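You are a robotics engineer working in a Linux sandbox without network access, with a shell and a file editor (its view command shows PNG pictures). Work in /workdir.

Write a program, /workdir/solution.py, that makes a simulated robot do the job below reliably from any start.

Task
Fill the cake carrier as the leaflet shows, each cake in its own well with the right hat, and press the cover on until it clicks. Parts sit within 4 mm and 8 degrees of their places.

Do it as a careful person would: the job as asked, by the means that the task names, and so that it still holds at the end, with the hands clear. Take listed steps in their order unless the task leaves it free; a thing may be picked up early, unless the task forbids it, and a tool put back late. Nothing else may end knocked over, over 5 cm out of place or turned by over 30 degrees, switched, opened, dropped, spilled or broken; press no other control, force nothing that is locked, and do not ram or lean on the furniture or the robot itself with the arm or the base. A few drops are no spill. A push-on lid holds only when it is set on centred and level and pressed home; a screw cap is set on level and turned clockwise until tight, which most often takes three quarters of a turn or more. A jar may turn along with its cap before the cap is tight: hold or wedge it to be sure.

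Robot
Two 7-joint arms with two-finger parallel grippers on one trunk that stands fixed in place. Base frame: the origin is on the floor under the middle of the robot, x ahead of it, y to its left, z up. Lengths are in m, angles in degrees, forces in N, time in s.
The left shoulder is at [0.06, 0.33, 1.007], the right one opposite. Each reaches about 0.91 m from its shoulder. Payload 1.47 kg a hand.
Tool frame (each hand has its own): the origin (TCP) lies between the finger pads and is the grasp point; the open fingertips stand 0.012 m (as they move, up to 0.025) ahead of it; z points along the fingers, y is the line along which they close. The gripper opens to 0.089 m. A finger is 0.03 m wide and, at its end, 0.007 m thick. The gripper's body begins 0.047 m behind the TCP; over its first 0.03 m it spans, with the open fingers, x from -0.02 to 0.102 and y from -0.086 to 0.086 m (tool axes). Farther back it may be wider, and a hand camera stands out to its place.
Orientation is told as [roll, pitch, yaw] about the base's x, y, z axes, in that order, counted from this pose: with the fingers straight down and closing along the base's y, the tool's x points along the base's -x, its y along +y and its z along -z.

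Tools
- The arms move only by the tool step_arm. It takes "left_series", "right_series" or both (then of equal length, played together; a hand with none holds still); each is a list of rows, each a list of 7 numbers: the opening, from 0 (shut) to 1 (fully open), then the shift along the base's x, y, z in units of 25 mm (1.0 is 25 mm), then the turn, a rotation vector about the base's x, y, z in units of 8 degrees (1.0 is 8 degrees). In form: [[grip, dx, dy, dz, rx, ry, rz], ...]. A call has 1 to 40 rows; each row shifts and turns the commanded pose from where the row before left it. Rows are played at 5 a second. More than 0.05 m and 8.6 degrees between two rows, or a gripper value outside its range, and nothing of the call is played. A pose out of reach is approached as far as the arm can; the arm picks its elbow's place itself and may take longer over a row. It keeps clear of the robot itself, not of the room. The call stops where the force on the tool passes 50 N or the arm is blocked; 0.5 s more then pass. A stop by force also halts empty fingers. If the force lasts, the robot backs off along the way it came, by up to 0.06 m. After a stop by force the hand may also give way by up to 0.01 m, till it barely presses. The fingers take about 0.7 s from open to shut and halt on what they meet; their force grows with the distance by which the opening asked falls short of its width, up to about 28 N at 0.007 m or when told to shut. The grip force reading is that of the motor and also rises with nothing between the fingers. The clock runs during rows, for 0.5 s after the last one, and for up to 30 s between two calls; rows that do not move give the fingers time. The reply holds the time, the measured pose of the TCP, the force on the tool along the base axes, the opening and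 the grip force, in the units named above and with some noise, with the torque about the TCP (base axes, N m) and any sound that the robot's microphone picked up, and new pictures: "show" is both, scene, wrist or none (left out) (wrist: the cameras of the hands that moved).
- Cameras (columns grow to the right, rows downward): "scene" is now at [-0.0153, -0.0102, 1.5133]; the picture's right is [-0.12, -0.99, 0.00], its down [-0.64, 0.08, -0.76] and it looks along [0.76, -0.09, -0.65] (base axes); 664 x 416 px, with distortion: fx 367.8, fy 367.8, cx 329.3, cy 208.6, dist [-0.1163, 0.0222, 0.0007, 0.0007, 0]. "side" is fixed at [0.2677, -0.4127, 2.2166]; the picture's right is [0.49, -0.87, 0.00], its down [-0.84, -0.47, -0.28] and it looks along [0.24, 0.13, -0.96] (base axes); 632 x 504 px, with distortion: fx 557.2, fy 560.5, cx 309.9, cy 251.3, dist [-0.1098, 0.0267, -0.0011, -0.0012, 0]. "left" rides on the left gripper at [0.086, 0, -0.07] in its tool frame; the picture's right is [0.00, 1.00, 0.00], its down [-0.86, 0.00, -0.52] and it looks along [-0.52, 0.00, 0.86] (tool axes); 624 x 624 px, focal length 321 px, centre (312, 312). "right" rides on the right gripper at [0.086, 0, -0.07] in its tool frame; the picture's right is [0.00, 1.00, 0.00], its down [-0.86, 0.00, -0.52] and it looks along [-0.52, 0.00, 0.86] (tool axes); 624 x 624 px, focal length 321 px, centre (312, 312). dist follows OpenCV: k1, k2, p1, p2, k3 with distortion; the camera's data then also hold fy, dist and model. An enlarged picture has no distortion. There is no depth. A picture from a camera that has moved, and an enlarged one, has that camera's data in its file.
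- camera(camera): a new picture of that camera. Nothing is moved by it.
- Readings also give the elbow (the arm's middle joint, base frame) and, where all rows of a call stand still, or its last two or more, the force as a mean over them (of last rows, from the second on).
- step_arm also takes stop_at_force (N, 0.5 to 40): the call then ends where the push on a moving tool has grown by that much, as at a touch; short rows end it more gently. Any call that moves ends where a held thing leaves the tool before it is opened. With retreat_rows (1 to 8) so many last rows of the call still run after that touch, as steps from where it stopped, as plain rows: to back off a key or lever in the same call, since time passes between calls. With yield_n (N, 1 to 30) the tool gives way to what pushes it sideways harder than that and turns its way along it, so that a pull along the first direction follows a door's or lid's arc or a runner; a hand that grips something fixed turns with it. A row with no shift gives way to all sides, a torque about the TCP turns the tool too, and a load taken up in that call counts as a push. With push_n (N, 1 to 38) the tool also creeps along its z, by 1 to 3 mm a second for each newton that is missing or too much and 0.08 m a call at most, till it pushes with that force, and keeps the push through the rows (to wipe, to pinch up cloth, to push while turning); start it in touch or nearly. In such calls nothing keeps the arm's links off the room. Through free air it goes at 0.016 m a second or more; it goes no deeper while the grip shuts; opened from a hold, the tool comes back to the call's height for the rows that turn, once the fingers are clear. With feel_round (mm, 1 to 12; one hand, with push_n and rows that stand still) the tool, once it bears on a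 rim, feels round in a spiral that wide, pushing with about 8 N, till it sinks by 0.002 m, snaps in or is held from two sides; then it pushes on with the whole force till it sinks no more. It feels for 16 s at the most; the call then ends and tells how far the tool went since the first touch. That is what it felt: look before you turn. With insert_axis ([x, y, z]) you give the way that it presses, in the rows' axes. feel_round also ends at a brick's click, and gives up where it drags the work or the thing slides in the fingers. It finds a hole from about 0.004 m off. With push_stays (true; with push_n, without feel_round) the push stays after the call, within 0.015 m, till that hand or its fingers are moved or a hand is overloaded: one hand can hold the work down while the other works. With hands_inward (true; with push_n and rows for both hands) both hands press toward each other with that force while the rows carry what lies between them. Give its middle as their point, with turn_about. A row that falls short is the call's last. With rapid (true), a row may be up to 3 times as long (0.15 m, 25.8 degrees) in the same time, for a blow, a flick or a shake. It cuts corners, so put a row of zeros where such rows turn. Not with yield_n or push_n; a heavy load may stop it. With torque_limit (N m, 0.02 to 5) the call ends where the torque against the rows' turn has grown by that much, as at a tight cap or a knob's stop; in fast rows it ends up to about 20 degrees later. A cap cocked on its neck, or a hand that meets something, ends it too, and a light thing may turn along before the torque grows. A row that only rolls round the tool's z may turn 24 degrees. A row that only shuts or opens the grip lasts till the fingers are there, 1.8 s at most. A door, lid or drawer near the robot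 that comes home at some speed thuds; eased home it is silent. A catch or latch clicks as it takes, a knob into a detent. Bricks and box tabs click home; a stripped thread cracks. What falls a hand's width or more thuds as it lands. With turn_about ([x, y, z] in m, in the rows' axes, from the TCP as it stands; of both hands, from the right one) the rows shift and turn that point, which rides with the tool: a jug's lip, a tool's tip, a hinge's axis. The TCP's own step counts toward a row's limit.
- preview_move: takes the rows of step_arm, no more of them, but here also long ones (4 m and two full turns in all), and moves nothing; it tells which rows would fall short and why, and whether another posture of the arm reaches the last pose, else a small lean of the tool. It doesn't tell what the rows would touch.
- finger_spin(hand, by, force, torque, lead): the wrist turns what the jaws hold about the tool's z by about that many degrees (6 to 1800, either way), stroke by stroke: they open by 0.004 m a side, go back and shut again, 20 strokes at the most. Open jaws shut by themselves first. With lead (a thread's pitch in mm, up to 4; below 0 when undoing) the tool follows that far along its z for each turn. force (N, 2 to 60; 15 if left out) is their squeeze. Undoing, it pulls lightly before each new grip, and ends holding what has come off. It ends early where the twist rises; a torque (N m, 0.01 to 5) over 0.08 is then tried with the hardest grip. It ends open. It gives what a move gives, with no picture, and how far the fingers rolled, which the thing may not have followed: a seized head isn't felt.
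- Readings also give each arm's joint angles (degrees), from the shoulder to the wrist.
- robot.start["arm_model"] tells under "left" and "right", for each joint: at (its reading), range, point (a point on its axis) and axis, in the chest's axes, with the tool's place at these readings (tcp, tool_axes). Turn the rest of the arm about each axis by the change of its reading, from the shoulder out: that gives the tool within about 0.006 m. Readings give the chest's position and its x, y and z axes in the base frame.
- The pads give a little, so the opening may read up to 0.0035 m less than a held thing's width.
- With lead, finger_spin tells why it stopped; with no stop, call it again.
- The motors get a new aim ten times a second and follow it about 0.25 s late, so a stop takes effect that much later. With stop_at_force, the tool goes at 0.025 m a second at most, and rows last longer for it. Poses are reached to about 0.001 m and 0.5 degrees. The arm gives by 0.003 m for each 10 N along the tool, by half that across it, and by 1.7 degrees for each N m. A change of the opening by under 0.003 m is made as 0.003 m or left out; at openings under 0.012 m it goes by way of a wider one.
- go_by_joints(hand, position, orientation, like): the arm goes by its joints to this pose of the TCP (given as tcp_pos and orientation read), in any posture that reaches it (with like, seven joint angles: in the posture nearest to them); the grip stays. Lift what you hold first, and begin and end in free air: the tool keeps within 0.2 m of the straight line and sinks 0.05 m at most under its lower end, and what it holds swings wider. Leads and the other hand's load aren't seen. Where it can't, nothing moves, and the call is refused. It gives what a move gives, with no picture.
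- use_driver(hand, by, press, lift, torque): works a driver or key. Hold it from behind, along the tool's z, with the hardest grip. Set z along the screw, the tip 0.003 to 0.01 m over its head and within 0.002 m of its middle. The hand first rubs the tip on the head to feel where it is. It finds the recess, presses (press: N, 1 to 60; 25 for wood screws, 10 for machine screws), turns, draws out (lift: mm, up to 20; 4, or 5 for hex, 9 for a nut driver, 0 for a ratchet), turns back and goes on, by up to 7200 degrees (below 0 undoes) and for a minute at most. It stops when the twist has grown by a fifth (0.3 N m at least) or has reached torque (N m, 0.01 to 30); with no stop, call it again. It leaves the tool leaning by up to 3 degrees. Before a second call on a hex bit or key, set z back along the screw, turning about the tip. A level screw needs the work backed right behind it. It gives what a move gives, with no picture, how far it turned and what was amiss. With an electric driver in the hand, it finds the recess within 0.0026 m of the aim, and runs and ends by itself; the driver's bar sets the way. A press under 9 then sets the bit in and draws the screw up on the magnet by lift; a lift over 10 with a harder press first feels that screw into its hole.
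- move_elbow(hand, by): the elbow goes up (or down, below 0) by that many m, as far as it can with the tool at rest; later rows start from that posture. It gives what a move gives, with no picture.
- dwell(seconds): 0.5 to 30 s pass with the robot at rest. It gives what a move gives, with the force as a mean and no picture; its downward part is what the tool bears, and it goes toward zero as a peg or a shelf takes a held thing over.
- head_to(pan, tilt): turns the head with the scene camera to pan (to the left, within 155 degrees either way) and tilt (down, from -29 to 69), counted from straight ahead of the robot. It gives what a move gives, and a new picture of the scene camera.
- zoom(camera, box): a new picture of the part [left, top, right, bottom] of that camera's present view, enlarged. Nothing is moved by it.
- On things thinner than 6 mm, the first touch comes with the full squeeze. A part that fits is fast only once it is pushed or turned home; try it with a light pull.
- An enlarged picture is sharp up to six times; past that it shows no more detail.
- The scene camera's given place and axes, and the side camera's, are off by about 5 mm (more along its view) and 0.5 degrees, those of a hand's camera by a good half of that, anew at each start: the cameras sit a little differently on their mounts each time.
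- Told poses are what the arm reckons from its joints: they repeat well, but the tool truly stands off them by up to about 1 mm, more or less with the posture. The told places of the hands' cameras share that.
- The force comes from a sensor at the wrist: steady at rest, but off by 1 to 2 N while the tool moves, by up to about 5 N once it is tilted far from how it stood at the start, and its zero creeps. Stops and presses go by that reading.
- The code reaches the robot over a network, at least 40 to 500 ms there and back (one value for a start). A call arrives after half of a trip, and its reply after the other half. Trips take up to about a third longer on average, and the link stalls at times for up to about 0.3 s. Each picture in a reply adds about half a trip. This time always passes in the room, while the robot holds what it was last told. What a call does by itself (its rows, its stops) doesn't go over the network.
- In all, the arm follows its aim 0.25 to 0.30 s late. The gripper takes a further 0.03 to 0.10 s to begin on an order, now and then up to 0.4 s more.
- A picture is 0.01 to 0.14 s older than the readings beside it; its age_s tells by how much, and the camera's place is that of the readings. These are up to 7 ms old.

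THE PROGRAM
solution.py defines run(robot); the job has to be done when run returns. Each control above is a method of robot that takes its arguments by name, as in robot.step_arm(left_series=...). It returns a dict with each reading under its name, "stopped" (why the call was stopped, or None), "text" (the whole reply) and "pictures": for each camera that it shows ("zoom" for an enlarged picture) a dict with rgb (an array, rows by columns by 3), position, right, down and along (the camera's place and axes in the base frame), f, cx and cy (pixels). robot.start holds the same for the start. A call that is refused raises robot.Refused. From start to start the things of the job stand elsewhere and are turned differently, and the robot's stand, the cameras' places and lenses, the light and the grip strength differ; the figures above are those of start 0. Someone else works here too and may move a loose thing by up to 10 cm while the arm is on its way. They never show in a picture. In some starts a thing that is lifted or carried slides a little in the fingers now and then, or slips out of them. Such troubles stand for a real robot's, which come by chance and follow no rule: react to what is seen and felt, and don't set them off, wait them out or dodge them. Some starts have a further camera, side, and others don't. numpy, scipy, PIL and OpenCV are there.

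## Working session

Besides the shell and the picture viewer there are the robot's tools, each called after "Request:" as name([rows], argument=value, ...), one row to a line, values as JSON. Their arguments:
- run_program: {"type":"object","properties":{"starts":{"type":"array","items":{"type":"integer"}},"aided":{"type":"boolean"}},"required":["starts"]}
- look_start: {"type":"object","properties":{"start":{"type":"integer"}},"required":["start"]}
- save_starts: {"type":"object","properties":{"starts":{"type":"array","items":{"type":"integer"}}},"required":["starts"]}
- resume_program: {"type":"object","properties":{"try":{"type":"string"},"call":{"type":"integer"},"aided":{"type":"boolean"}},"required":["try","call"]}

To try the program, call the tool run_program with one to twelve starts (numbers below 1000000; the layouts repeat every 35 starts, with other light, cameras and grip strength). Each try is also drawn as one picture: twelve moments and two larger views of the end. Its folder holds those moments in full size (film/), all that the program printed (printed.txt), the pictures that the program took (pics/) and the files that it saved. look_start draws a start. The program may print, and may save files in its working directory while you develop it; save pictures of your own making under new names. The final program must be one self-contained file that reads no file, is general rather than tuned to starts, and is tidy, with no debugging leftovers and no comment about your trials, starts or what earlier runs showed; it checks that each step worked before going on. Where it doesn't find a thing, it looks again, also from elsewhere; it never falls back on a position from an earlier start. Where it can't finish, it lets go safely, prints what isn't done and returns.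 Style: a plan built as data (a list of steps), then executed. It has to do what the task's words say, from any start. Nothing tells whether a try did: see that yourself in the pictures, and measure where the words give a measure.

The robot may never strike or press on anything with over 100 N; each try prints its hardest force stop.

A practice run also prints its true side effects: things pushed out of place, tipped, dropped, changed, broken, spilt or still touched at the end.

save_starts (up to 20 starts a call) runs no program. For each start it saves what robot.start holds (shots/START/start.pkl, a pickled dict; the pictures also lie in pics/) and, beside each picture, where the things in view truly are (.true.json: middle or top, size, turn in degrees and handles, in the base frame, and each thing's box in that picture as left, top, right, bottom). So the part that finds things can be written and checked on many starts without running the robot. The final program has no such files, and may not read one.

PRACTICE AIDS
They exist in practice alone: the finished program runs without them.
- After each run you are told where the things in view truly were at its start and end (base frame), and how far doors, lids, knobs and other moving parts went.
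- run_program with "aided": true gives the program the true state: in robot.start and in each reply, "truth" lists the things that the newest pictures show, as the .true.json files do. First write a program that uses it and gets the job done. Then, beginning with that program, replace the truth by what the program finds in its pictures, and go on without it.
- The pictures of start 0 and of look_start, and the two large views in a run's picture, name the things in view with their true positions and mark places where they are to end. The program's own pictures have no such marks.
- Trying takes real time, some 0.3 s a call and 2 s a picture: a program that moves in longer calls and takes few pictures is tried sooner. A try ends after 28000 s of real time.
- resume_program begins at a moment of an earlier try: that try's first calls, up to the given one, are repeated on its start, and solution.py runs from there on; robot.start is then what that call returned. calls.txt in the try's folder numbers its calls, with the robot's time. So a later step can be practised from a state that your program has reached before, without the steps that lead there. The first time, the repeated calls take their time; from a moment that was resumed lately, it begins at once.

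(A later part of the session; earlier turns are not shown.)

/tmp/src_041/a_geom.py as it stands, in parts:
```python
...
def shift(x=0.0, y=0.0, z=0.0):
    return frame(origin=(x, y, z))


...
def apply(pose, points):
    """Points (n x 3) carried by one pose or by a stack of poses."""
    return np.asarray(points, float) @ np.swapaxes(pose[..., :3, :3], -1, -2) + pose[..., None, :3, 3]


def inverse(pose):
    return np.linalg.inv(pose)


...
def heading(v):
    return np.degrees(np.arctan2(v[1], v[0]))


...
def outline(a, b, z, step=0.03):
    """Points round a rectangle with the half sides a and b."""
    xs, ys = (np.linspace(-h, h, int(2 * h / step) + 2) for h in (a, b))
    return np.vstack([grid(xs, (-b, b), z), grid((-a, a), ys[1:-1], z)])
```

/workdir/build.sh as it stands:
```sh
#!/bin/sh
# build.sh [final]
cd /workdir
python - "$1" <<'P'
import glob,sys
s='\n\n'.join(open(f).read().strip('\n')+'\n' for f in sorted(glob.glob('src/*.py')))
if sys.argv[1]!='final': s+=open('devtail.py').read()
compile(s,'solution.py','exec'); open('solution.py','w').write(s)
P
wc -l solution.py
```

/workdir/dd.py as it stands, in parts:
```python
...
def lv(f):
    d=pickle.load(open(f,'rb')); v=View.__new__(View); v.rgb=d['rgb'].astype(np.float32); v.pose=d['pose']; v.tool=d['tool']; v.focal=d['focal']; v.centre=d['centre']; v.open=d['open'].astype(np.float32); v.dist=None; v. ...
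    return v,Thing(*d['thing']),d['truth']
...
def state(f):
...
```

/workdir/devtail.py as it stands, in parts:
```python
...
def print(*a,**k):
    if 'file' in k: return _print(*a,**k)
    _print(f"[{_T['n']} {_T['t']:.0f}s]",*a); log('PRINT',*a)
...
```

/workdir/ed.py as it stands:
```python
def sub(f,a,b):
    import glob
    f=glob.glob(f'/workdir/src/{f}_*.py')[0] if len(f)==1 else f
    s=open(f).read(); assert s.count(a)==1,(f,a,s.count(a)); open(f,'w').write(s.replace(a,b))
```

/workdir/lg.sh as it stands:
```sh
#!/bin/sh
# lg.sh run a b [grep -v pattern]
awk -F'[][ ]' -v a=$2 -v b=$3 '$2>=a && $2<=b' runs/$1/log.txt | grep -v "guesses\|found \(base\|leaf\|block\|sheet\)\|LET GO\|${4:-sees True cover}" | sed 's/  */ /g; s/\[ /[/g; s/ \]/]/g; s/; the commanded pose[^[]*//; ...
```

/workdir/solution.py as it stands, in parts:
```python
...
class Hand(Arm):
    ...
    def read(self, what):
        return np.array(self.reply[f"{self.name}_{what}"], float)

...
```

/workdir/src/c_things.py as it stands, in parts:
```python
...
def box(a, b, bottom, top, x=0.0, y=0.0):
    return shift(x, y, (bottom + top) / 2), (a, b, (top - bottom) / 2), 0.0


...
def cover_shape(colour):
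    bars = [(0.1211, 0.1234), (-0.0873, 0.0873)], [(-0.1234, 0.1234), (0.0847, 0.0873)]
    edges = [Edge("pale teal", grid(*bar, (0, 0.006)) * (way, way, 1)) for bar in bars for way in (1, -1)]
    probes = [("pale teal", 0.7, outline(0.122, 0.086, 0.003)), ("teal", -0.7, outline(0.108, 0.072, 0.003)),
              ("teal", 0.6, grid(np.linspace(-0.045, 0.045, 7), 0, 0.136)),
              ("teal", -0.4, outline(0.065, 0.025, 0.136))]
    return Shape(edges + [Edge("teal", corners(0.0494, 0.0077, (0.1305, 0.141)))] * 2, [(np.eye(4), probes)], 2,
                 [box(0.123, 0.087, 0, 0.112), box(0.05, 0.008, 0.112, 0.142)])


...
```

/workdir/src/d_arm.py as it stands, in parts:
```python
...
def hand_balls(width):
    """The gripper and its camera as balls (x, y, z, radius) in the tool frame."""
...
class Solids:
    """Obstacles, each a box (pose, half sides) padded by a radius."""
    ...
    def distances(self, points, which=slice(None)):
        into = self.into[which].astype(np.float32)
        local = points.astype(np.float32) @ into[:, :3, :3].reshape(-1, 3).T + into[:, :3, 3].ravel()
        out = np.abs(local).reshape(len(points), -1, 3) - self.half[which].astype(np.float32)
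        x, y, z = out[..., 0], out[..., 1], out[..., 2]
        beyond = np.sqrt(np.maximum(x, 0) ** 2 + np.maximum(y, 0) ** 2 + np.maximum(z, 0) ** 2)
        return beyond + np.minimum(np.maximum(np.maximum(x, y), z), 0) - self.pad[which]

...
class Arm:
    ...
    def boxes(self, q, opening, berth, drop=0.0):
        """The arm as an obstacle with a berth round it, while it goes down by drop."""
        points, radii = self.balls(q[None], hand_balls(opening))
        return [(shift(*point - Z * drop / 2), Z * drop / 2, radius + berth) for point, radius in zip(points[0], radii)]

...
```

View /tmp/m713.png

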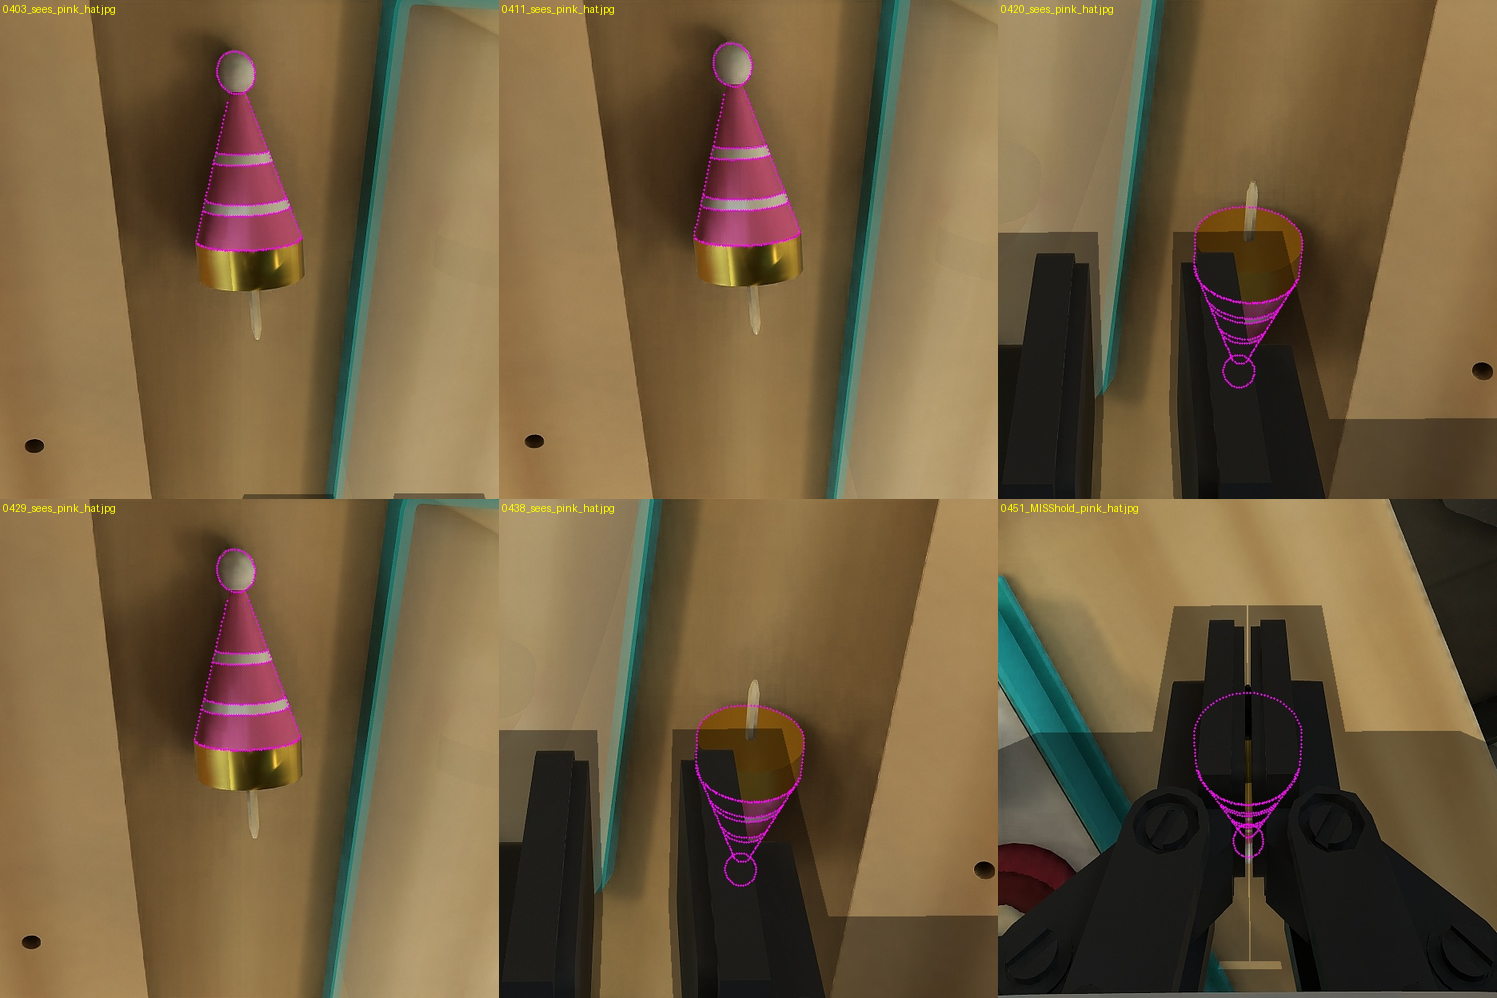

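```bash
cd /workdir && cat > a.py <<'E'
from dd import *
job=state('runs/054_start713/st/0398_hat.pkl')
for t in job.room.things:
    if t.kind in('cover','block'): print(t,t.pose[:3,3],heading(t.pose[:,0]))
for n,short in ((403,18.4),(411,17.8),(420,17.9),(429,16.2),(438,0)):
    v,th,T=lv(f'runs/054_start713/v/{n:04d}_sees_pink_hat.pkl')
    pose=shift(z=-0.08+short/1000)@v.tool
    B=hand_balls(0.012); P=apply(pose,B[:,:3])
    print(n,'tool axes z',pose[:3,2],'y',pose[:3,1],'tcp',pose[:3,3])
    for t in job.room.things:
        if t.kind in('cover','block'):
            S=Solids(t.boxes()); d=S.distances(P).min(1)-B[:,3]; o=np.argsort(d)[:3]
            print('   ',t,[(B[k].round(3).tolist(),round(d[k]*1000,1)) for k in o])
            if t.kind=='cover':
                # cover top edge in tool frame
                E=apply(inverse(pose)@t.pose,outline(0.1211,0.0847,0.112,0.004)); 
                for x in (-0.05,-0.025,0,0.025,0.05,0.085):
                    m=E[(np.abs(E[:,0]-x)<0.003)&(np.abs(E[:,1])<0.1)]
                    if len(m): print('      edge',m[np.abs(m[:,1]).argmin()])
E
python a.py
```

```text
block [ 0.4403 -0.4556  0.74  ] 84.6162236037026
cover [ 0.6119 -0.4753  0.7391] 83.707438906576
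403 tool axes z [ 0.3335 -0.1851 -0.9243] y [0.9415 0.0144 0.3368] tcp [ 0.4933 -0.4152  0.7955]
    block [([0.005, -0.018, 0.016, 0.002], np.float64(13.9)), ([-0.005, -0.018, 0.016, 0.002], np.float64(15.4)), ([0.0, -0.013, 0.007, 0.007], np.float64(18.1))]
    cover [([0.0, 0.032, -0.038, 0.019], np.float64(2.1)), ([0.0, 0.02, -0.023, 0.017], np.float64(10.0)), ([0.0, 0.034, -0.065, 0.02], np.float64(12.5))]
      edge [-0.0525  0.0512 -0.0314]
      edge [-0.0252  0.0545 -0.0355]
      edge [-0.0018  0.0573 -0.039 ]
      edge [ 0.0255  0.0606 -0.0431]
      edge [ 0.0489  0.0634 -0.0466]
411 tool axes z [ 0.3276 -0.2102 -0.9211] y [0.9428 0.0101 0.3331] tcp [ 0.4934 -0.4156  0.796 ]
    block [([0.005, -0.018, 0.016, 0.002], np.float64(14.2)), ([-0.005, -0.018, 0.016, 0.002], np.float64(15.8)), ([0.0, -0.013, 0.007, 0.007], np.float64(18.6))]
    cover [([0.0, 0.032, -0.038, 0.019], np.float64(1.8)), ([0.0, 0.02, -0.023, 0.017], np.float64(9.8)), ([0.0, 0.034, -0.065, 0.02], np.float64(12.2))]
      edge [-0.0526  0.051  -0.03  ]
      edge [-0.0254  0.0542 -0.0348]
      edge [-0.0021  0.0569 -0.0389]
      edge [ 0.0251  0.0601 -0.0438]
      edge [ 0.0484  0.0628 -0.0479]
420 tool axes z [ 0.3294 -0.2144 -0.9194] y [-0.9426 -0.0186 -0.3333] tcp [ 0.4938 -0.4151  0.796 ]
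    block [([-0.005, 0.018, 0.016, 0.002], np.float64(14.5)), ([0.005, 0.018, 0.016, 0.002], np.float64(16.2)), ([0.0, 0.013, 0.007, 0.007], np.float64(18.9))]
    cover [([0.0, -0.032, -0.038, 0.019], np.float64(1.6)), ([0.0, -0.02, -0.023, 0.017], np.float64(9.5)), ([0.0, -0.034, -0.065, 0.02], np.float64(12.0))]
      edge [-0.0472 -0.0629 -0.048 ]
      edge [-0.0239 -0.06   -0.0437]
      edge [-0.0007 -0.0571 -0.0395]
      edge [ 0.0265 -0.0537 -0.0346]
      edge [ 0.0497 -0.0508 -0.0303]
      edge [ 0.0846 -0.0464 -0.024 ]
429 tool axes z [ 0.3287 -0.2024 -0.9224] y [0.9434 0.0249 0.3307] tcp [ 0.4936 -0.4145  0.7941]
    block [([0.005, -0.018, 0.016, 0.002], np.float64(13.1)), ([-0.005, -0.018, 0.016, 0.002], np.float64(14.7)), ([0.0, -0.013, 0.007, 0.007], np.float64(17.1))]
    cover [([0.0, 0.032, -0.038, 0.019], np.float64(1.8)), ([0.0, 0.02, -0.023, 0.017], np.float64(9.7)), ([0.0, 0.034, -0.065, 0.02], np.float64(11.3))]
      edge [-0.0507  0.0512 -0.0326]
      edge [-0.0274  0.0542 -0.0366]
      edge [-0.0002  0.0578 -0.0412]
      edge [ 0.0231  0.0609 -0.0451]
      edge [ 0.0502  0.0644 -0.0497]
438 tool axes z [ 0.3304 -0.2104 -0.9201] y [-0.9422 -0.0161 -0.3347] tcp [ 0.4939 -0.4159  0.7778]
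    block [([0.0, 0.013, 0.007, 0.007], np.float64(8.1)), ([-0.009, 0.012, 0.002, 0.006], np.float64(9.0)), ([0.0, 0.013, -0.005, 0.007], np.float64(10.6))]
    cover [([0.0, -0.032, -0.038, 0.019], np.float64(1.4)), ([0.0, -0.034, -0.065, 0.02], np.float64(7.9)), ([0.0, -0.02, -0.023, 0.017], np.float64(9.3))]
      edge [-0.0485 -0.0693 -0.0654]
      edge [-0.0252 -0.0664 -0.0612]
      edge [ 0.002  -0.0631 -0.0564]
      edge [ 0.0253 -0.0603 -0.0523]
      edge [ 0.0525 -0.057  -0.0475]
      edge [ 0.0874 -0.0527 -0.0413]
```

```bash
cd /workdir && python - <<'E'
from ed import *
sub('c',"[box(0.123, 0.087, 0, 0.112), box(0.05, 0.008, 0.112, 0.142)]","[box(0.126, 0.09, 0, 0.112), box(0.05, 0.008, 0.112, 0.142)]")
E
grep -n "0.126, 0.09, 0, 0.112" src/c_things.py; cat sim.sh; cat inject.py; time sh sim.sh 0 1 2>&1 | tail -45 | cut -c1-200
```

```text
87:                 [box(0.126, 0.09, 0, 0.112), box(0.05, 0.008, 0.112, 0.142)])
export OMP_NUM_THREADS=1 OPENBLAS_NUM_THREADS=1; (timeout ${3:-560} python t_sim.py 0 2 $1 $2 >/tmp/s0 2>&1 & timeout ${3:-560} python t_sim.py 1 2 $1 $2 >/tmp/s1 2>&1; wait); cat /tmp/s0 /tmp/s1

# ---- dev injection
_SIG={0: [0.3814, 0.0883, 1.0654, 0.442, -0.3195, 1.021], 1: [0.4464, 0.1222, 1.0505, 0.4201, -0.1947, 1.0515], 2: [0.3896, 0.0447, 1.0848, 0.4047, -0.3029, 1.0755], 3: [0.3707, 0.1256, 1.0729, 0.4712, -0.2909, 0.9826], 4: [0.4865, 0.2312, 0.998, 0.3676, -0.1352, 1.0844], 5: [0.3791, 0.0988, 1.0655, 0.5492, -0.2844, 0.9835], 6: [0.3843, 0.0744, 1.0632, 0.4795, -0.3659, 0.99], 7: [0.4189, 0.1967, 1.0598, 0.443, -0.1342, 1.0484], 8: [0.3815, 0.0889, 1.0778, 0.4034, -0.227, 1.0348], 9: [0.4402, 0.1425, 1.0633, 0.34, -0.6164, 1.0832], 10: [0.434, 0.2277, 0.9937, 0.3621, -0.1488, 1.0842], 11: [0.4243, 0.1847, 1.0784, 0.4659, -0.2013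, 0.9759], 12: [0.4493, 0.2884, 0.9834, 0.4932, -0.1088, 1.0085], 13: [0.4493, 0.1108, 0.9865, 0.4609, -0.3461, 1.0324], 14: [0.4514, 0.1028, 0.9777, 0.443, -0.2522, 1.0364], 15: [0.5845, 0.2089, 0.9835, 0.4352, -0.2285, 1.0139], 16: [0.4302, 0.1703, 1.0396, 0.4248, -0.1834, 1.0015], 17: [0.4569, 0.0741, 1.0146, 0.3723, -0.2747, 1.0717], 18: [0.4874, 0.3527, 1.0606, 0.458, -0.0689, 1.0224], 19: [0.449, 0.1121, 1.0049, 0.4277, -0.2772, 1.0122]}
_DROPS={0:[('cake',3,.02,.02,0),('hat',2,.03,0,0),('cover',1,0,0,-.09)],
1:[('insert',1,.03,.02,0),('hat',4,0,0,0)],
2:[('cake',6,.04,.03,0),('hat',1,-.02,-.02,.02)],
3:[('insert',1,.004,0,0),('cake',1,-.038,0,0),('hat',6,.03,.03,0)],
4:[('cake',5,.01,0,0),('hat',3,0,-.04,0),('cover',1,.01,.01,0)],
7:[('cake',2,-.03,.04,.03),('hat',5,.02,0,0),('cover',1,.03,-.04,0)],
9:[('hat',1,0,0,0)],
12:[('insert',1,-.05,.06,.02),('cake',4,.02,0,0),('hat',2,-.03,-.03,0)],
13:[('hat',1,-.03,-.01,0),('hat',3,-.01,-.03,0),('hat',5,.02,.02,0)]}
_SKEW={5:(7,7.9),9:(8.3,99)}
_C={}
def _ch(r,s,hand,host):
    k=s.load.thing.kind; _C[k]=_C.get(k,0)+1
    for kind,n,*d in _DROPS.get(_T['s'],[]):
        if (kind,n)==(k,_C[k]):
            log('INJECT DROP',s.load.thing,d); o=hand.opening
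            hand.line(shift(*d)@hand.aim,.005,rest=1); hand.grip(min(s.load.grip.release+.01,FULL_WIDTH)); hand.line(shift(z=max(-d[2],0)+.02)@hand.aim); hand.grip(o); s.check_hold()
_wrap(Job,'check_host',_ch)
_run2=run
def run(robot):
    x=np.r_[robot.start['left_tcp_pos'],robot.start['right_tcp_pos']]; s=min(_SIG,key=lambda s:norm(x-_SIG[s]))
    _T['s']=s if norm(x-_SIG[s])<.003 else None
    if _T['s'] in _SKEW:
        a,b=_SKEW[s]; f=Room.picks
        def picks(r,th,dearest=AWKWARD):
            P=f(r,th,dearest)
            if th.kind=='cover' and not _T.get('skewed'): P=[p for p in P if a<=p.grip.cost<=b]
            return P
        Room.picks=picks
        _wrap(Job,'release',None,lambda j,a:j.load.thing.kind=='cover' and _T.update(skewed=1))
    _run2(robot)
0 0 ok l25 l35 r10 r25 l25 l10 l10 r66 r105> r66 r72 r120> l66 r105P> r66 r66 r30 22s
0 2 ok r20 r10 r25 r10 l25 r25 l10 r92> r66 r105> r66 r105> r66 r105> r66 r105> r66 r105> r66 r0 28s
0 5 ok l25 r25 r25 r25 l25 l25 l25 r66 r120> l66 r66 l66 r105> r66 r105> r66 r68!> r30 26s
0 7 ok l10 l25 l10 l10 l10 l25 l10 r120> l66 r66 l92> l66 r105> l66 r66 r105> r66 r30 20s
0 9 ok l35 r25 l35 r10 l10 l10 l10 l92> l66 r66 r66 r105> r66 r66 r105P> l66 r15 19s
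0 12 ok l10 l25 l10 l10 l10 l10 l10 r66 r66 r66 l66 r66 r105> r66 r45 24s
0 14 ok l25 l25 r25 l25 l25 l10 l10 r66 r66 r92> r66 r105P> l66 r105> l66 r92> r66 r45 24s
0 1 ok l10 l25 r10 r10 l25 l10 l10 r72 r120> l66 r66 r66 r120> r66 r105> r66 r0 24s
0 3 ok l25 r25 l25 r25 l25 l10 l10 r66 r66 r105> l66 r92P> r66 r92> l66 r66 r15 21s
0 6 ok r60!> l25 r25 r10 r10 l25 l10 l10 r105> l66 r66 r60 r15 r92> l66 r66 r60!> r66 r15 26s
0 8 ok l25 r25 r25 r10 l45 l10 l10 r92> r66 r105> r66 r66 r66 l105> l66 r105> r66 r30 34s
0 11 ok l25> l20 r25 l35 r25 l25 l10 l10 r66 r66 l92> l66 r105P> l66 r105> l66 r66 r25!> r15 24s
0 13 ok r35 r25 r10 r10 l10 l10 l10 r120> l66 r66 r66 r66 r105> r66 r105P> r66 r0 23s
0 18 ok l10 l10 r10 l10 l10 l10 r25 r66 r66 r66 l66 r105> l66 r105> r66 r0 22s
real	2m55.775s
user	5m32.861s
sys	0m0.606s
```

```bash
cd /workdir && ./build.sh && cat inject.py >> solution.py && python -c "compile(open('solution.py').read(),'s','exec')"
```

```text
2068 solution.py
```

Request:
run_program(starts=[0,2,3,4,7,12], aided=true)

```text
start 0: the program ran to its end; ended at 1477 s after 731 calls; force stops 0; side effects: none; picture: runs/055_start0/film.png
truly, at the start (base frame, m): teal carrier base middle [0.674, -0.088, 0.751], turned 93.0 degrees; white six well insert middle [0.775, 0.228, 0.761], turned -89.0 degrees; lemon bite cake middle [0.628, 0.232, 0.767], turned -88.0 degrees; blue hat pick middle [0.724, -0.506, 0.75], turned -86.0 degrees; red velvet bite cake middle [0.511, 0.326, 0.767], turned 150.0 degrees; green hat pick middle [0.701, -0.44, 0.75], turned -139.0 degrees; chocolate bite cake middle [0.609, 0.321, 0.767], turned 6.0 degrees; pink hat pick middle [0.544, -0.156, 0.75], turned 0.0 degrees; chocolate bite cake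 middle [0.611, 0.139, 0.767], turned -40.0 degrees; pink hat pick middle [0.543, -0.594, 0.751], turned 126.0 degrees; red velvet bite cake middle [0.502, 0.13, 0.765], turned -94.0 degrees; green hat pick middle [0.804, -0.297, 0.751], turned -169.0 degrees; lemon bite cake middle [0.531, 0.241, 0.767], turned 4.0 degrees; blue hat pick middle [0.694, -0.239, 0.751], turned -4.0 degrees; clear carrier cover middle [0.86, -0.425, 0.811], turned -162.0 degrees; pick block middle [0.596, -0.377, 0.752], turned -87.0 degrees
truly, at the end (base frame, m): teal carrier base middle [0.674, -0.088, 0.751], turned 93.0 degrees; white six well insert middle [0.674, -0.088, 0.765], turned -87.0 degrees; lemon bite cake middle [0.718, -0.163, 0.767], turned -118.0 degrees; blue hat pick middle [0.63, -0.015, 0.806], turned -64.0 degrees; red velvet bite cake middle [0.634, -0.09, 0.767], turned 156.0 degrees; green hat pick middle [0.634, -0.09, 0.806], turned -46.0 degrees; chocolate bite cake middle [0.71, -0.011, 0.767], turned -45.0 degrees; pink hat pick middle [0.639, -0.166, 0.806], turned -84.0 degrees; chocolate bite cake middle [0.638, -0.166, 0.767], turned -81.0 degrees; pink hat pick middle [0.71, -0.011, 0.806], turned -52.0 degrees; red velvet bite cake middle [0.713, -0.085, 0.767], turned -145.0 degrees; green hat pick middle [0.714, -0.086, 0.806], turned -129.0 degrees; lemon bite cake middle [0.629, -0.015, 0.767], turned 50.0 degrees; blue hat pick middle [0.718, -0.163, 0.806], turned -49.0 degrees; clear carrier cover middle [0.674, -0.088, 0.815], turned -87.0 degrees; pick block middle [0.596, -0.377, 0.752], turned -87.0 degrees
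[140 272s] the chocolate cake slipped out of the fingers
[372 733s] the green hat slipped out of the fingers
[650 1309s] the cover slipped out of the fingers
[731 1477s] The carrier is filled and its cover has clicked home.
calls 731 sim 1477s real 1300s cpu 117s mem 337

start 2: the program ran to its end; ended at 1568 s after 784 calls; force stops 0; side effects: none; picture: runs/055_start2/film.png
truly, at the start (base frame, m): teal carrier base middle [0.582, -0.187, 0.751], turned -9.0 degrees; white six well insert middle [0.69, 0.099, 0.761], turned -93.0 degrees; lemon bite cake middle [0.537, 0.111, 0.767], turned -95.0 degrees; blue hat pick middle [0.455, -0.67, 0.75], turned 116.0 degrees; red velvet bite cake middle [0.524, 0.329, 0.763], turned -114.0 degrees; green hat pick middle [0.387, -0.433, 0.751], turned 108.0 degrees; chocolate bite cake middle [0.74, 0.267, 0.763], turned -161.0 degrees; pink hat pick middle [0.41, -0.331, 0.751], turned -171.0 degrees; chocolate bite cake middle [0.546, -0.013, 0.767], turned 3.0 degrees; pink hat pick middle [0.497, -0.357, 0.751], turned 175.0 degrees; red velvet bite cake middle [0.421, 0.045, 0.767], turned 15.0 degrees; green hat pick middle [0.77, -0.351, 0.75], turned -128.0 degrees; lemon bite cake middle [0.455, 0.117, 0.767], turned -95.0 degrees; blue hat pick middle [0.501, -0.562, 0.75], turned 81.0 degrees; clear carrier cover middle [0.675, -0.528, 0.811], turned -42.0 degrees; pick block middle [0.439, -0.464, 0.752], turned -95.0 degrees
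truly, at the end (base frame, m): teal carrier base middle [0.582, -0.185, 0.751], turned -9.0 degrees; white six well insert middle [0.581, -0.184, 0.765], turned 171.0 degrees; lemon bite cake middle [0.663, -0.156, 0.767], turned -117.0 degrees; blue hat pick middle [0.662, -0.156, 0.806], turned -116.0 degrees; red velvet bite cake middle [0.588, -0.145, 0.767], turned 156.0 degrees; green hat pick middle [0.575, -0.223, 0.806], turned 156.0 degrees; chocolate bite cake middle [0.513, -0.132, 0.767], turned -175.0 degrees; pink hat pick middle [0.513, -0.132, 0.806], turned -147.0 degrees; chocolate bite cake middle [0.651, -0.235, 0.767], turned -33.0 degrees; pink hat pick middle [0.651, -0.235, 0.806], turned -149.0 degrees; red velvet bite cake middle [0.575, -0.223, 0.767], turned 35.0 degrees; green hat pick middle [0.588, -0.145, 0.806], turned -60.0 degrees; lemon bite cake middle [0.5, -0.212, 0.767], turned -119.0 degrees; blue hat pick middle [0.501, -0.212, 0.806], turned 110.0 degrees; clear carrier cover middle [0.582, -0.185, 0.815], turned -9.0 degrees; pick block middle [0.439, -0.464, 0.752], turned -95.0 degrees
[211 401s] the chocolate cake slipped out of the fingers
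[338 660s] the blue hat slipped out of the fingers
[782 1568s] The carrier is filled and its cover has clicked home.
calls 782 sim 1568s real 1386s cpu 100s mem 308

start 3: the program ran to its end; ended at 1709 s after 936 calls; force stops 0; side effects: none; picture: runs/055_start3/film.png
truly, at the start (base frame, m): teal carrier base middle [0.698, -0.08, 0.751], turned 71.0 degrees; white six well insert middle [0.732, 0.239, 0.761], turned -99.0 degrees; lemon bite cake middle [0.572, 0.227, 0.767], turned -91.0 degrees; blue hat pick middle [0.599, -0.582, 0.75], turned -108.0 degrees; red velvet bite cake middle [0.463, 0.372, 0.766], turned -134.0 degrees; green hat pick middle [0.458, -0.435, 0.751], turned -6.0 degrees; chocolate bite cake middle [0.59, 0.437, 0.763], turned 161.0 degrees; pink hat pick middle [0.462, -0.566, 0.75], turned 41.0 degrees; chocolate bite cake middle [0.57, 0.139, 0.767], turned -91.0 degrees; pink hat pick middle [0.419, -0.393, 0.75], turned 80.0 degrees; red velvet bite cake middle [0.462, 0.158, 0.767], turned -174.0 degrees; green hat pick middle [0.498, -0.209, 0.759], turned -179.0 degrees; lemon bite cake middle [0.442, 0.231, 0.765], turned 166.0 degrees; blue hat pick middle [0.745, -0.545, 0.75], turned -81.0 degrees; clear carrier cover middle [0.732, -0.384, 0.811], turned -178.0 degrees; pick block middle [0.507, -0.367, 0.752], turned -91.0 degrees
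truly, at the end (base frame, m): teal carrier base middle [0.701, -0.078, 0.751], turned 70.0 degrees; white six well insert middle [0.701, -0.079, 0.765], turned -109.0 degrees; lemon bite cake middle [0.687, 0.006, 0.767], turned -134.0 degrees; blue hat pick middle [0.687, 0.005, 0.806], turned -137.0 degrees; red velvet bite cake middle [0.662, -0.065, 0.767], turned -176.0 degrees; green hat pick middle [0.662, -0.066, 0.806], turned -176.0 degrees; chocolate bite cake middle [0.638, -0.138, 0.767], turned 80.0 degrees; pink hat pick middle [0.639, -0.138, 0.806], turned 119.0 degrees; chocolate bite cake middle [0.764, -0.02, 0.767], turned -110.0 degrees; pink hat pick middle [0.764, -0.02, 0.806], turned -4.0 degrees; red velvet bite cake middle [0.739, -0.093, 0.767], turned 134.0 degrees; green hat pick middle [0.739, -0.093, 0.806], turned -94.0 degrees; lemon bite cake middle [0.714, -0.164, 0.767], turned 129.0 degrees; blue hat pick middle [0.714, -0.165, 0.806], turned -96.0 degrees; clear carrier cover middle [0.701, -0.078, 0.815], turned -110.0 degrees; pick block middle [0.507, -0.367, 0.752], turned -91.0 degrees
[55 107s] the insert slipped out of the fingers
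[127 229s] the insert slipped out of the fingers
[200 356s] the lemon cake slipped out of the fingers
[653 1172s] the pink hat slipped out of the fingers
[936 1709s] The carrier is filled and its cover has clicked home.
calls 936 sim 1709s real 1516s cpu 130s mem 319

start 4: the program ran to its end; ended at 1555 s after 845 calls; force stops 0; side effects: none; picture: runs/055_start4/film.png
truly, at the start (base frame, m): teal carrier base middle [0.659, -0.071, 0.751], turned 177.0 degrees; white six well insert middle [0.774, 0.298, 0.761], turned -84.0 degrees; lemon bite cake middle [0.628, 0.291, 0.767], turned -17.0 degrees; blue hat pick middle [0.486, -0.261, 0.75], turned 105.0 degrees; red velvet bite cake middle [0.483, 0.375, 0.766], turned -114.0 degrees; green hat pick middle [0.497, -0.16, 0.75], turned -2.0 degrees; chocolate bite cake middle [0.618, 0.392, 0.767], turned 1.0 degrees; pink hat pick middle [0.765, 0.072, 0.75], turned -90.0 degrees; chocolate bite cake middle [0.607, 0.205, 0.767], turned -90.0 degrees; pink hat pick middle [0.472, -0.107, 0.75], turned -11.0 degrees; red velvet bite cake middle [0.513, 0.162, 0.767], turned -154.0 degrees; green hat pick middle [0.49, -0.028, 0.751], turned 1.0 degrees; lemon bite cake middle [0.526, 0.294, 0.767], turned -90.0 degrees; blue hat pick middle [0.486, -0.362, 0.75], turned 134.0 degrees; clear carrier cover middle [0.784, -0.353, 0.811], turned 160.0 degrees; small baking sheet middle [0.567, 0.293, 0.742], turned -90.0 degrees
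truly, at the end (base frame, m): teal carrier base middle [0.663, -0.068, 0.751], turned 177.0 degrees; white six well insert middle [0.664, -0.068, 0.765], turned 177.0 degrees; lemon bite cake middle [0.743, -0.031, 0.767], turned -146.0 degrees; blue hat pick middle [0.742, -0.031, 0.806], turned -169.0 degrees; red velvet bite cake middle [0.665, -0.028, 0.767], turned 153.0 degrees; green hat pick middle [0.665, -0.028, 0.806], turned -60.0 degrees; chocolate bite cake middle [0.738, -0.111, 0.767], turned -49.0 degrees; pink hat pick middle [0.59, -0.025, 0.806], turned -149.0 degrees; chocolate bite cake middle [0.589, -0.024, 0.767], turned -55.0 degrees; pink hat pick middle [0.739, -0.111, 0.806], turned 12.0 degrees; red velvet bite cake middle [0.662, -0.108, 0.767], turned 151.0 degrees; green hat pick middle [0.663, -0.109, 0.806], turned -98.0 degrees; lemon bite cake middle [0.586, -0.104, 0.767], turned 167.0 degrees; blue hat pick middle [0.586, -0.104, 0.806], turned -144.0 degrees; clear carrier cover middle [0.663, -0.068, 0.815], turned 177.0 degrees; pick block middle [0.557, -0.324, 0.752], turned -89.0 degrees
[176 314s] the lemon cake slipped out of the fingers
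[362 660s] the green hat slipped out of the fingers
[474 884s] the green hat does not go into its place
[762 1404s] the cover slipped out of the fingers
[842 1555s] The carrier is filled and its cover has clicked home.
calls 842 sim 1555s real 1387s cpu 127s mem 361

start 7: the program ran to its end; ended at 2287 s after 1035 calls; force stops 0; side effects: none; picture: runs/055_start7/film.png
truly, at the start (base frame, m): teal carrier base middle [0.673, 0.038, 0.751], turned 25.0 degrees; white six well insert middle [0.744, 0.359, 0.761], turned -87.0 degrees; lemon bite cake middle [0.585, 0.352, 0.767], turned -78.0 degrees; blue hat pick middle [0.693, -0.17, 0.75], turned -174.0 degrees; red velvet bite cake middle [0.486, 0.421, 0.767], turned -78.0 degrees; green hat pick middle [0.661, -0.371, 0.75], turned 147.0 degrees; chocolate bite cake middle [0.599, 0.524, 0.763], turned 141.0 degrees; pink hat pick middle [0.53, -0.369, 0.751], turned 162.0 degrees; chocolate bite cake middle [0.577, 0.275, 0.767], turned -157.0 degrees; pink hat pick middle [0.591, -0.457, 0.75], turned 61.0 degrees; red velvet bite cake middle [0.507, 0.228, 0.767], turned 30.0 degrees; green hat pick middle [0.537, -0.153, 0.751], turned -22.0 degrees; lemon bite cake middle [0.505, 0.335, 0.767], turned -78.0 degrees; blue hat pick middle [0.676, -0.3, 0.751], turned -153.0 degrees; clear carrier cover middle [0.854, -0.273, 0.811], turned -8.0 degrees; pick block middle [0.604, -0.273, 0.752], turned -84.0 degrees
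truly, at the end (base frame, m): teal carrier base middle [0.674, 0.038, 0.751], turned 25.0 degrees; white six well insert middle [0.675, 0.038, 0.765], turned -155.0 degrees; lemon bite cake middle [0.728, 0.107, 0.767], turned -138.0 degrees; blue hat pick middle [0.625, -0.03, 0.806], turned -47.0 degrees; red velvet bite cake middle [0.694, 0.001, 0.767], turned 67.0 degrees; green hat pick middle [0.693, 0.001, 0.806], turned -17.0 degrees; chocolate bite cake middle [0.762, 0.034, 0.767], turned 89.0 degrees; pink hat pick middle [0.762, 0.035, 0.806], turned -46.0 degrees; chocolate bite cake middle [0.591, 0.041, 0.767], turned 62.0 degrees; pink hat pick middle [0.591, 0.041, 0.806], turned 72.0 degrees; red velvet bite cake middle [0.659, 0.074, 0.767], turned -155.0 degrees; green hat pick middle [0.659, 0.074, 0.806], turned -110.0 degrees; lemon bite cake middle [0.625, -0.031, 0.767], turned -87.0 degrees; blue hat pick middle [0.728, 0.108, 0.806], turned -101.0 degrees; clear carrier cover middle [0.674, 0.038, 0.815], turned 25.0 degrees; pick block middle [0.604, -0.273, 0.752], turned -84.0 degrees
[107 226s] the red velvet cake slipped out of the fingers
[159 333s] there is no way to take the red velvet cake
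[202 426s] there is no way to take the red velvet cake
[581 1270s] the pink hat slipped out of the fingers
[689 1523s] the pink hat is not where it was
[953 2106s] the cover slipped out of the fingers
[1032 2287s] The carrier is filled and its cover has clicked home.
calls 1032 sim 2287s real 1963s cpu 171s mem 321

start 12: the program ran to its end; ended at 1013 s after 603 calls; force stops 0; side effects: none; picture: runs/055_start12/film.png
truly, at the start (base frame, m): teal carrier base middle [0.689, 0.001, 0.751], turned -83.0 degrees; white six well insert middle [0.762, 0.345, 0.761], turned -91.0 degrees; lemon bite cake middle [0.6, 0.287, 0.767], turned -83.0 degrees; blue hat pick middle [0.524, 0.085, 0.751], turned -2.0 degrees; red velvet bite cake middle [0.484, 0.355, 0.767], turned -11.0 degrees; green hat pick middle [0.519, -0.173, 0.75], turned -169.0 degrees; chocolate bite cake middle [0.601, 0.418, 0.767], turned 16.0 degrees; pink hat pick middle [0.571, -0.129, 0.751], turned -101.0 degrees; chocolate bite cake middle [0.631, 0.183, 0.767], turned -107.0 degrees; pink hat pick middle [0.496, -0.008, 0.75], turned 63.0 degrees; red velvet bite cake middle [0.508, 0.181, 0.767], turned -15.0 degrees; green hat pick middle [0.885, 0.083, 0.75], turned -69.0 degrees; lemon bite cake middle [0.475, 0.261, 0.765], turned -5.0 degrees; blue hat pick middle [0.829, -0.128, 0.75], turned 119.0 degrees; clear carrier cover middle [0.822, -0.358, 0.811], turned 116.0 degrees; small baking sheet middle [0.559, 0.282, 0.742], turned -83.0 degrees
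truly, at the end (base frame, m): teal carrier base middle [0.69, 0.0, 0.751], turned -83.0 degrees; white six well insert middle [0.69, 0.0, 0.765], turned -83.0 degrees; lemon bite cake middle [0.739, -0.073, 0.774], turned -115.0 degrees; blue hat pick middle [0.524, 0.085, 0.751], turned -2.0 degrees; red velvet bite cake middle [0.651, -0.006, 0.767], turned -17.0 degrees; green hat pick middle [0.738, -0.035, 0.771], turned -84.0 degrees; chocolate bite cake middle [0.661, -0.081, 0.767], turned -26.0 degrees; pink hat pick middle [0.571, -0.129, 0.751], turned -101.0 degrees; chocolate bite cake middle [0.722, 0.079, 0.767], turned -31.0 degrees; pink hat pick middle [0.722, 0.079, 0.806], turned -79.0 degrees; red velvet bite cake middle [0.731, 0.004, 0.767], turned -49.0 degrees; green hat pick middle [0.885, 0.083, 0.75], turned -69.0 degrees; lemon bite cake middle [0.642, 0.07, 0.767], turned 30.0 degrees; blue hat pick middle [0.829, -0.128, 0.75], turned 119.0 degrees; clear carrier cover middle [0.822, -0.358, 0.811], turned 116.0 degrees; pick block middle [0.616, -0.31, 0.752], turned -83.0 degrees
[58 106s] the insert slipped out of the fingers
[224 383s] the chocolate cake slipped out of the fingers
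[410 699s] the green hat slipped out of the fingers
[454 770s] there is no way to take the red velvet cake
[506 860s] the lemon cake slipped out of the fingers
[557 938s] there is no way to take the lemon cake
[601 1007s] there is no way to take the lemon cake
[603 1013s] Not in place: lemon cake, green hat, blue hat, blue hat, green hat, pink hat, cover
calls 603 sim 1013s real 975s cpu 147s mem 315
```

```bash
cd /workdir && cp /tmp/final_v1.py solution.py; W=190 ./lg.sh 055_start12 400 603 "sees True cover\|closer\|found .* hat\|sees True base\|sees True insert"
```

```text
[402] hold True green hat q0.97 at [0.735 0.005 0.892] tilt 3 err [1.2 0.3 -1.1] ttilt 2 shift [0.2 -0.1 2.5] [0.1 -3.1 -0.2] w 0.0235 16.1
[404] sees True red velvet cake q0.83 at [0.732 0.004 0.767] tilt 0 err [1.1 -0.5 -0.1] ttilt 0
[404] INJECT DROP green hat [-0.03, -0.03, 0]
[410] NOT HOLDING 0.018 0.0
[410] PRINT the green hat slipped out of the fingers
[412] NOT HOLDING 0.018 0.0
[414] NOT HOLDING 0.018 0.1
[418] SURVEY
[427] found cover q0.76 at [0.824 -0.36 0.811] tilt 0 err [2.1 -2.5 0.] ttilt 0 dyaw -0.1
[427] REVIEW
[430] sees True lemon cake q0.90 at [0.742 -0.072 0.767] tilt 1 err [2.3 -1.4 0.3] ttilt 0
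[430] sees True red velvet cake q0.98 at [0.733 0.004 0.767] tilt 0 err [1.6 -0.1 0.1] ttilt 0
[430] sees True chocolate cake q0.93 at [0.662 -0.082 0.767] tilt 0 err [0.7 -1.5 0.3] ttilt 0
[430] sees True chocolate cake q0.98 at [0.723 0.079 0.767] tilt 0 err [1.4 -0. -0.] ttilt 0
[430] sees True red velvet cake q1.00 at [0.652 -0.007 0.766] tilt 0 err [1.2 -0.5 -0.6] ttilt 0
[430] sees True lemon cake q1.00 at [0.643 0.07 0.767] tilt 0 err [1.3 0.1 -0.4] ttilt 0
[430] sees True pink hat q0.91 at [0.723 0.078 0.806] tilt 1 err [1.2 -0.6 0.3] ttilt 0
[450] DIG OUT green hat
[450] transfer green hat [0.728 -0.034 0.774] inf NONE 
[450] transfer green hat [0.728 -0.034 0.774] 2.6 right lean 120 w0.024 cost 0.8 tool-tilt 17 via [0.76 -0.188 0.754]
[450] transfer red velvet cake [0.733 0.004 0.769] 3.3 right lean 10 w0.046 cost 2.2 tool-tilt 10 via [0.681 -0.197 0.74]
[450] SET ASIDE red velvet cake
[450] transfer red velvet cake [0.733 0.004 0.769] 3.3 right lean 10 w0.046 cost 2.2 tool-tilt 10 via [0.641 -0.525 0.74]
[454] sees True red velvet cake q0.88 at [0.731 0.003 0.767] tilt 1 err [0.3 -0.5 0.1] ttilt 0
[454] transfer red velvet cake [0.731 0.003 0.769] inf NONE 
[454] CLEARING None None
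[454] PRINT there is no way to take the red velvet cake
[457] SURVEY
[466] found cover q0.79 at [0.824 -0.361 0.811] tilt 0 err [2.1 -2.6 0.] ttilt 0 dyaw -0.1
[466] REVIEW
[469] sees True lemon cake q0.91 at [0.742 -0.072 0.767] tilt 1 err [2.1 -1.2 0.5] ttilt 0
[469] sees True red velvet cake q0.98 at [0.732 0.004 0.768] tilt 0 err [1.3 0. 0.5] ttilt 0
[472] sees True red velvet cake q0.90 at [0.732 0.005 0.766] tilt 1 err [1. 1.3 -0.6] ttilt 0
[472] sees True chocolate cake q0.91 at [0.661 -0.082 0.767] tilt 0 err [0.5 -1.3 0.4] ttilt 0
[472] sees True chocolate cake q0.98 at [0.723 0.079 0.767] tilt 0 err [1.2 0.2 0.1] ttilt 0
[472] sees True red velvet cake q0.98 at [0.652 -0.006 0.767] tilt 0 err [0.9 -0.3 -0.5] ttilt 0
[472] sees True lemon cake q1.00 at [0.643 0.07 0.767] tilt 0 err [1. 0.4 -0.3] ttilt 0
[472] sees True pink hat q0.91 at [0.723 0.079 0.806] tilt 1 err [1. -0.3 0.3] ttilt 0
[492] transfer green hat [0.881 0.074 0.753] 5.3 left lean 105 w0.003 cost 3.6 tool-tilt 39 via [0.845 0.105 0.754]
[492] DIG OUT green hat
[492] transfer green hat [0.727 -0.035 0.774] inf NONE 
[492] transfer green hat [0.727 -0.035 0.774] 2.6 right lean 120 w0.024 cost 0.9 tool-tilt 16 via [0.76 -0.188 0.754]
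[492] transfer lemon cake [0.742 -0.072 0.769] 2.9 left lean 25 w0.046 cost 1.1 tool-tilt 25 via [0.542 -0.053 0.74]
[492] SET ASIDE lemon cake
[492] transfer lemon cake [0.742 -0.072 0.769] 2.7 left lean 25 w0.046 cost 1.1 tool-tilt 25 via [0.786 0.259 0.74]
[498] sees True lemon cake q0.97 at [0.74 -0.072 0.767] tilt 1 err [0.5 -0.6 -0.2] ttilt 0
[501] lower short 0.4 xy [-0.2 0.3] ang 0.1 F [-0.4 0.2 0.1] w 0.0656
[503] ! step_arm stopped in row 8 (left hand): the held thing left the tool[] [[0.0, 0.1, 0.1], [-0.7, 1.2, -0.8]]
[506] NOT HOLDING 0.0449 0.1
[506] PRINT the lemon cake slipped out of the fingers
[508] NOT HOLDING 0.0449 0.1
[510] NOT HOLDING 0.0449 0.0
[515] SURVEY
[524] found cover q0.83 at [0.824 -0.361 0.811] tilt 0 err [1.6 -2.7 -0.1] ttilt 0 dyaw -0.2
[524] REVIEW
[527] sees True lemon cake q0.45 at [0.743 -0.074 0.767] tilt 0 err [4. -1.3 -6.9] ttilt 26
[527] sees True red velvet cake q0.97 at [0.733 0.004 0.767] tilt 1 err [1.5 -0.3 0.2] ttilt 0
[527] sees True chocolate cake q0.95 at [0.662 -0.083 0.767] tilt 0 err [0.7 -1.6 0.3] ttilt 0
[527] sees True chocolate cake q1.00 at [0.723 0.079 0.767] tilt 0 err [1.3 -0.1 -0.1] ttilt 0
[527] sees True red velvet cake q1.00 at [0.652 -0.007 0.766] tilt 0 err [1.2 -0.5 -0.6] ttilt 0
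[527] sees True lemon cake q1.00 at [0.643 0.07 0.767] tilt 0 err [1.2 -0. -0.3] ttilt 0
[527] sees True pink hat q0.90 at [0.723 0.078 0.807] tilt 1 err [1.1 -0.9 0.7] ttilt 0
[533] found lemon cake q0.89 at [0.741 -0.074 0.775] tilt 26 err [1.5 -0.6 0.6] ttilt 26
[553] DIG OUT lemon cake
[553] transfer lemon cake [0.741 -0.073 0.776] 2.5 right lean 35 w0.046 cost 0.7 tool-tilt 10 via [0.84 -0.178 0.74]
[553] SET ASIDE lemon cake
[553] transfer lemon cake [0.741 -0.073 0.776] 3.2 right lean 35 w0.046 cost 1.8 tool-tilt 17 via [0.686 -0.237 0.74]
[557] sees True lemon cake q0.84 at [0.74 -0.074 0.774] tilt 28 err [1.2 -0.7 0.2] ttilt 26
[557] transfer lemon cake [0.741 -0.074 0.776] inf NONE 
[557] CLEARING None None
[557] PRINT there is no way to take the lemon cake
[559] SURVEY
[567] POSTURE OFF right [-32. -1. 47. 105. -4. 49. 10.] [43. 0. -43. 0. -1. -0. 1.]
[568] found cover q0.81 at [0.824 -0.361 0.811] tilt 0 err [1.9 -2.8 0.] ttilt 0 dyaw -0.1
[568] REVIEW
[571] sees True lemon cake q0.44 at [0.743 -0.074 0.767] tilt 0 err [3.7 -1. -6.7] ttilt 26
[571] sees True red velvet cake q0.98 at [0.732 0.004 0.767] tilt 0 err [1.4 0.1 0.2] ttilt 0
[571] sees True chocolate cake q0.93 at [0.662 -0.082 0.767] tilt 0 err [0.5 -1.4 0.1] ttilt 0
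[571] sees True chocolate cake q1.00 at [0.723 0.079 0.767] tilt 0 err [1.1 0.2 -0.1] ttilt 0
[571] sees True red velvet cake q0.98 at [0.652 -0.006 0.766] tilt 0 err [0.9 -0.3 -0.7] ttilt 0
[571] sees True lemon cake q1.00 at [0.643 0.07 0.767] tilt 0 err [1. 0.3 -0.2] ttilt 0
[571] sees True pink hat q0.90 at [0.723 0.079 0.806] tilt 1 err [1. -0.3 0.] ttilt 0
[577] found lemon cake q0.89 at [0.74 -0.074 0.776] tilt 26 err [1.4 -0.9 1.8] ttilt 26
[597] DIG OUT lemon cake
[597] transfer lemon cake [0.741 -0.074 0.778] 2.7 right lean 35 w0.046 cost 1.1 tool-tilt 9 via [0.84 -0.178 0.74]
[597] SET ASIDE lemon cake
[597] transfer lemon cake [0.741 -0.074 0.778] 3.3 right lean 45 w0.046 cost 2.0 tool-tilt 25 via [0.68 -0.52 0.74]
[601] sees True lemon cake q0.75 at [0.74 -0.074 0.774] tilt 27 err [1.3 -0.5 0.2] ttilt 26
[601] transfer lemon cake [0.741 -0.073 0.776] inf NONE 
[601] CLEARING None None
[601] PRINT there is no way to take the lemon cake
[603] PRINT Not in place: lemon cake, green hat, blue hat, blue hat, green hat, pink hat, cover
```

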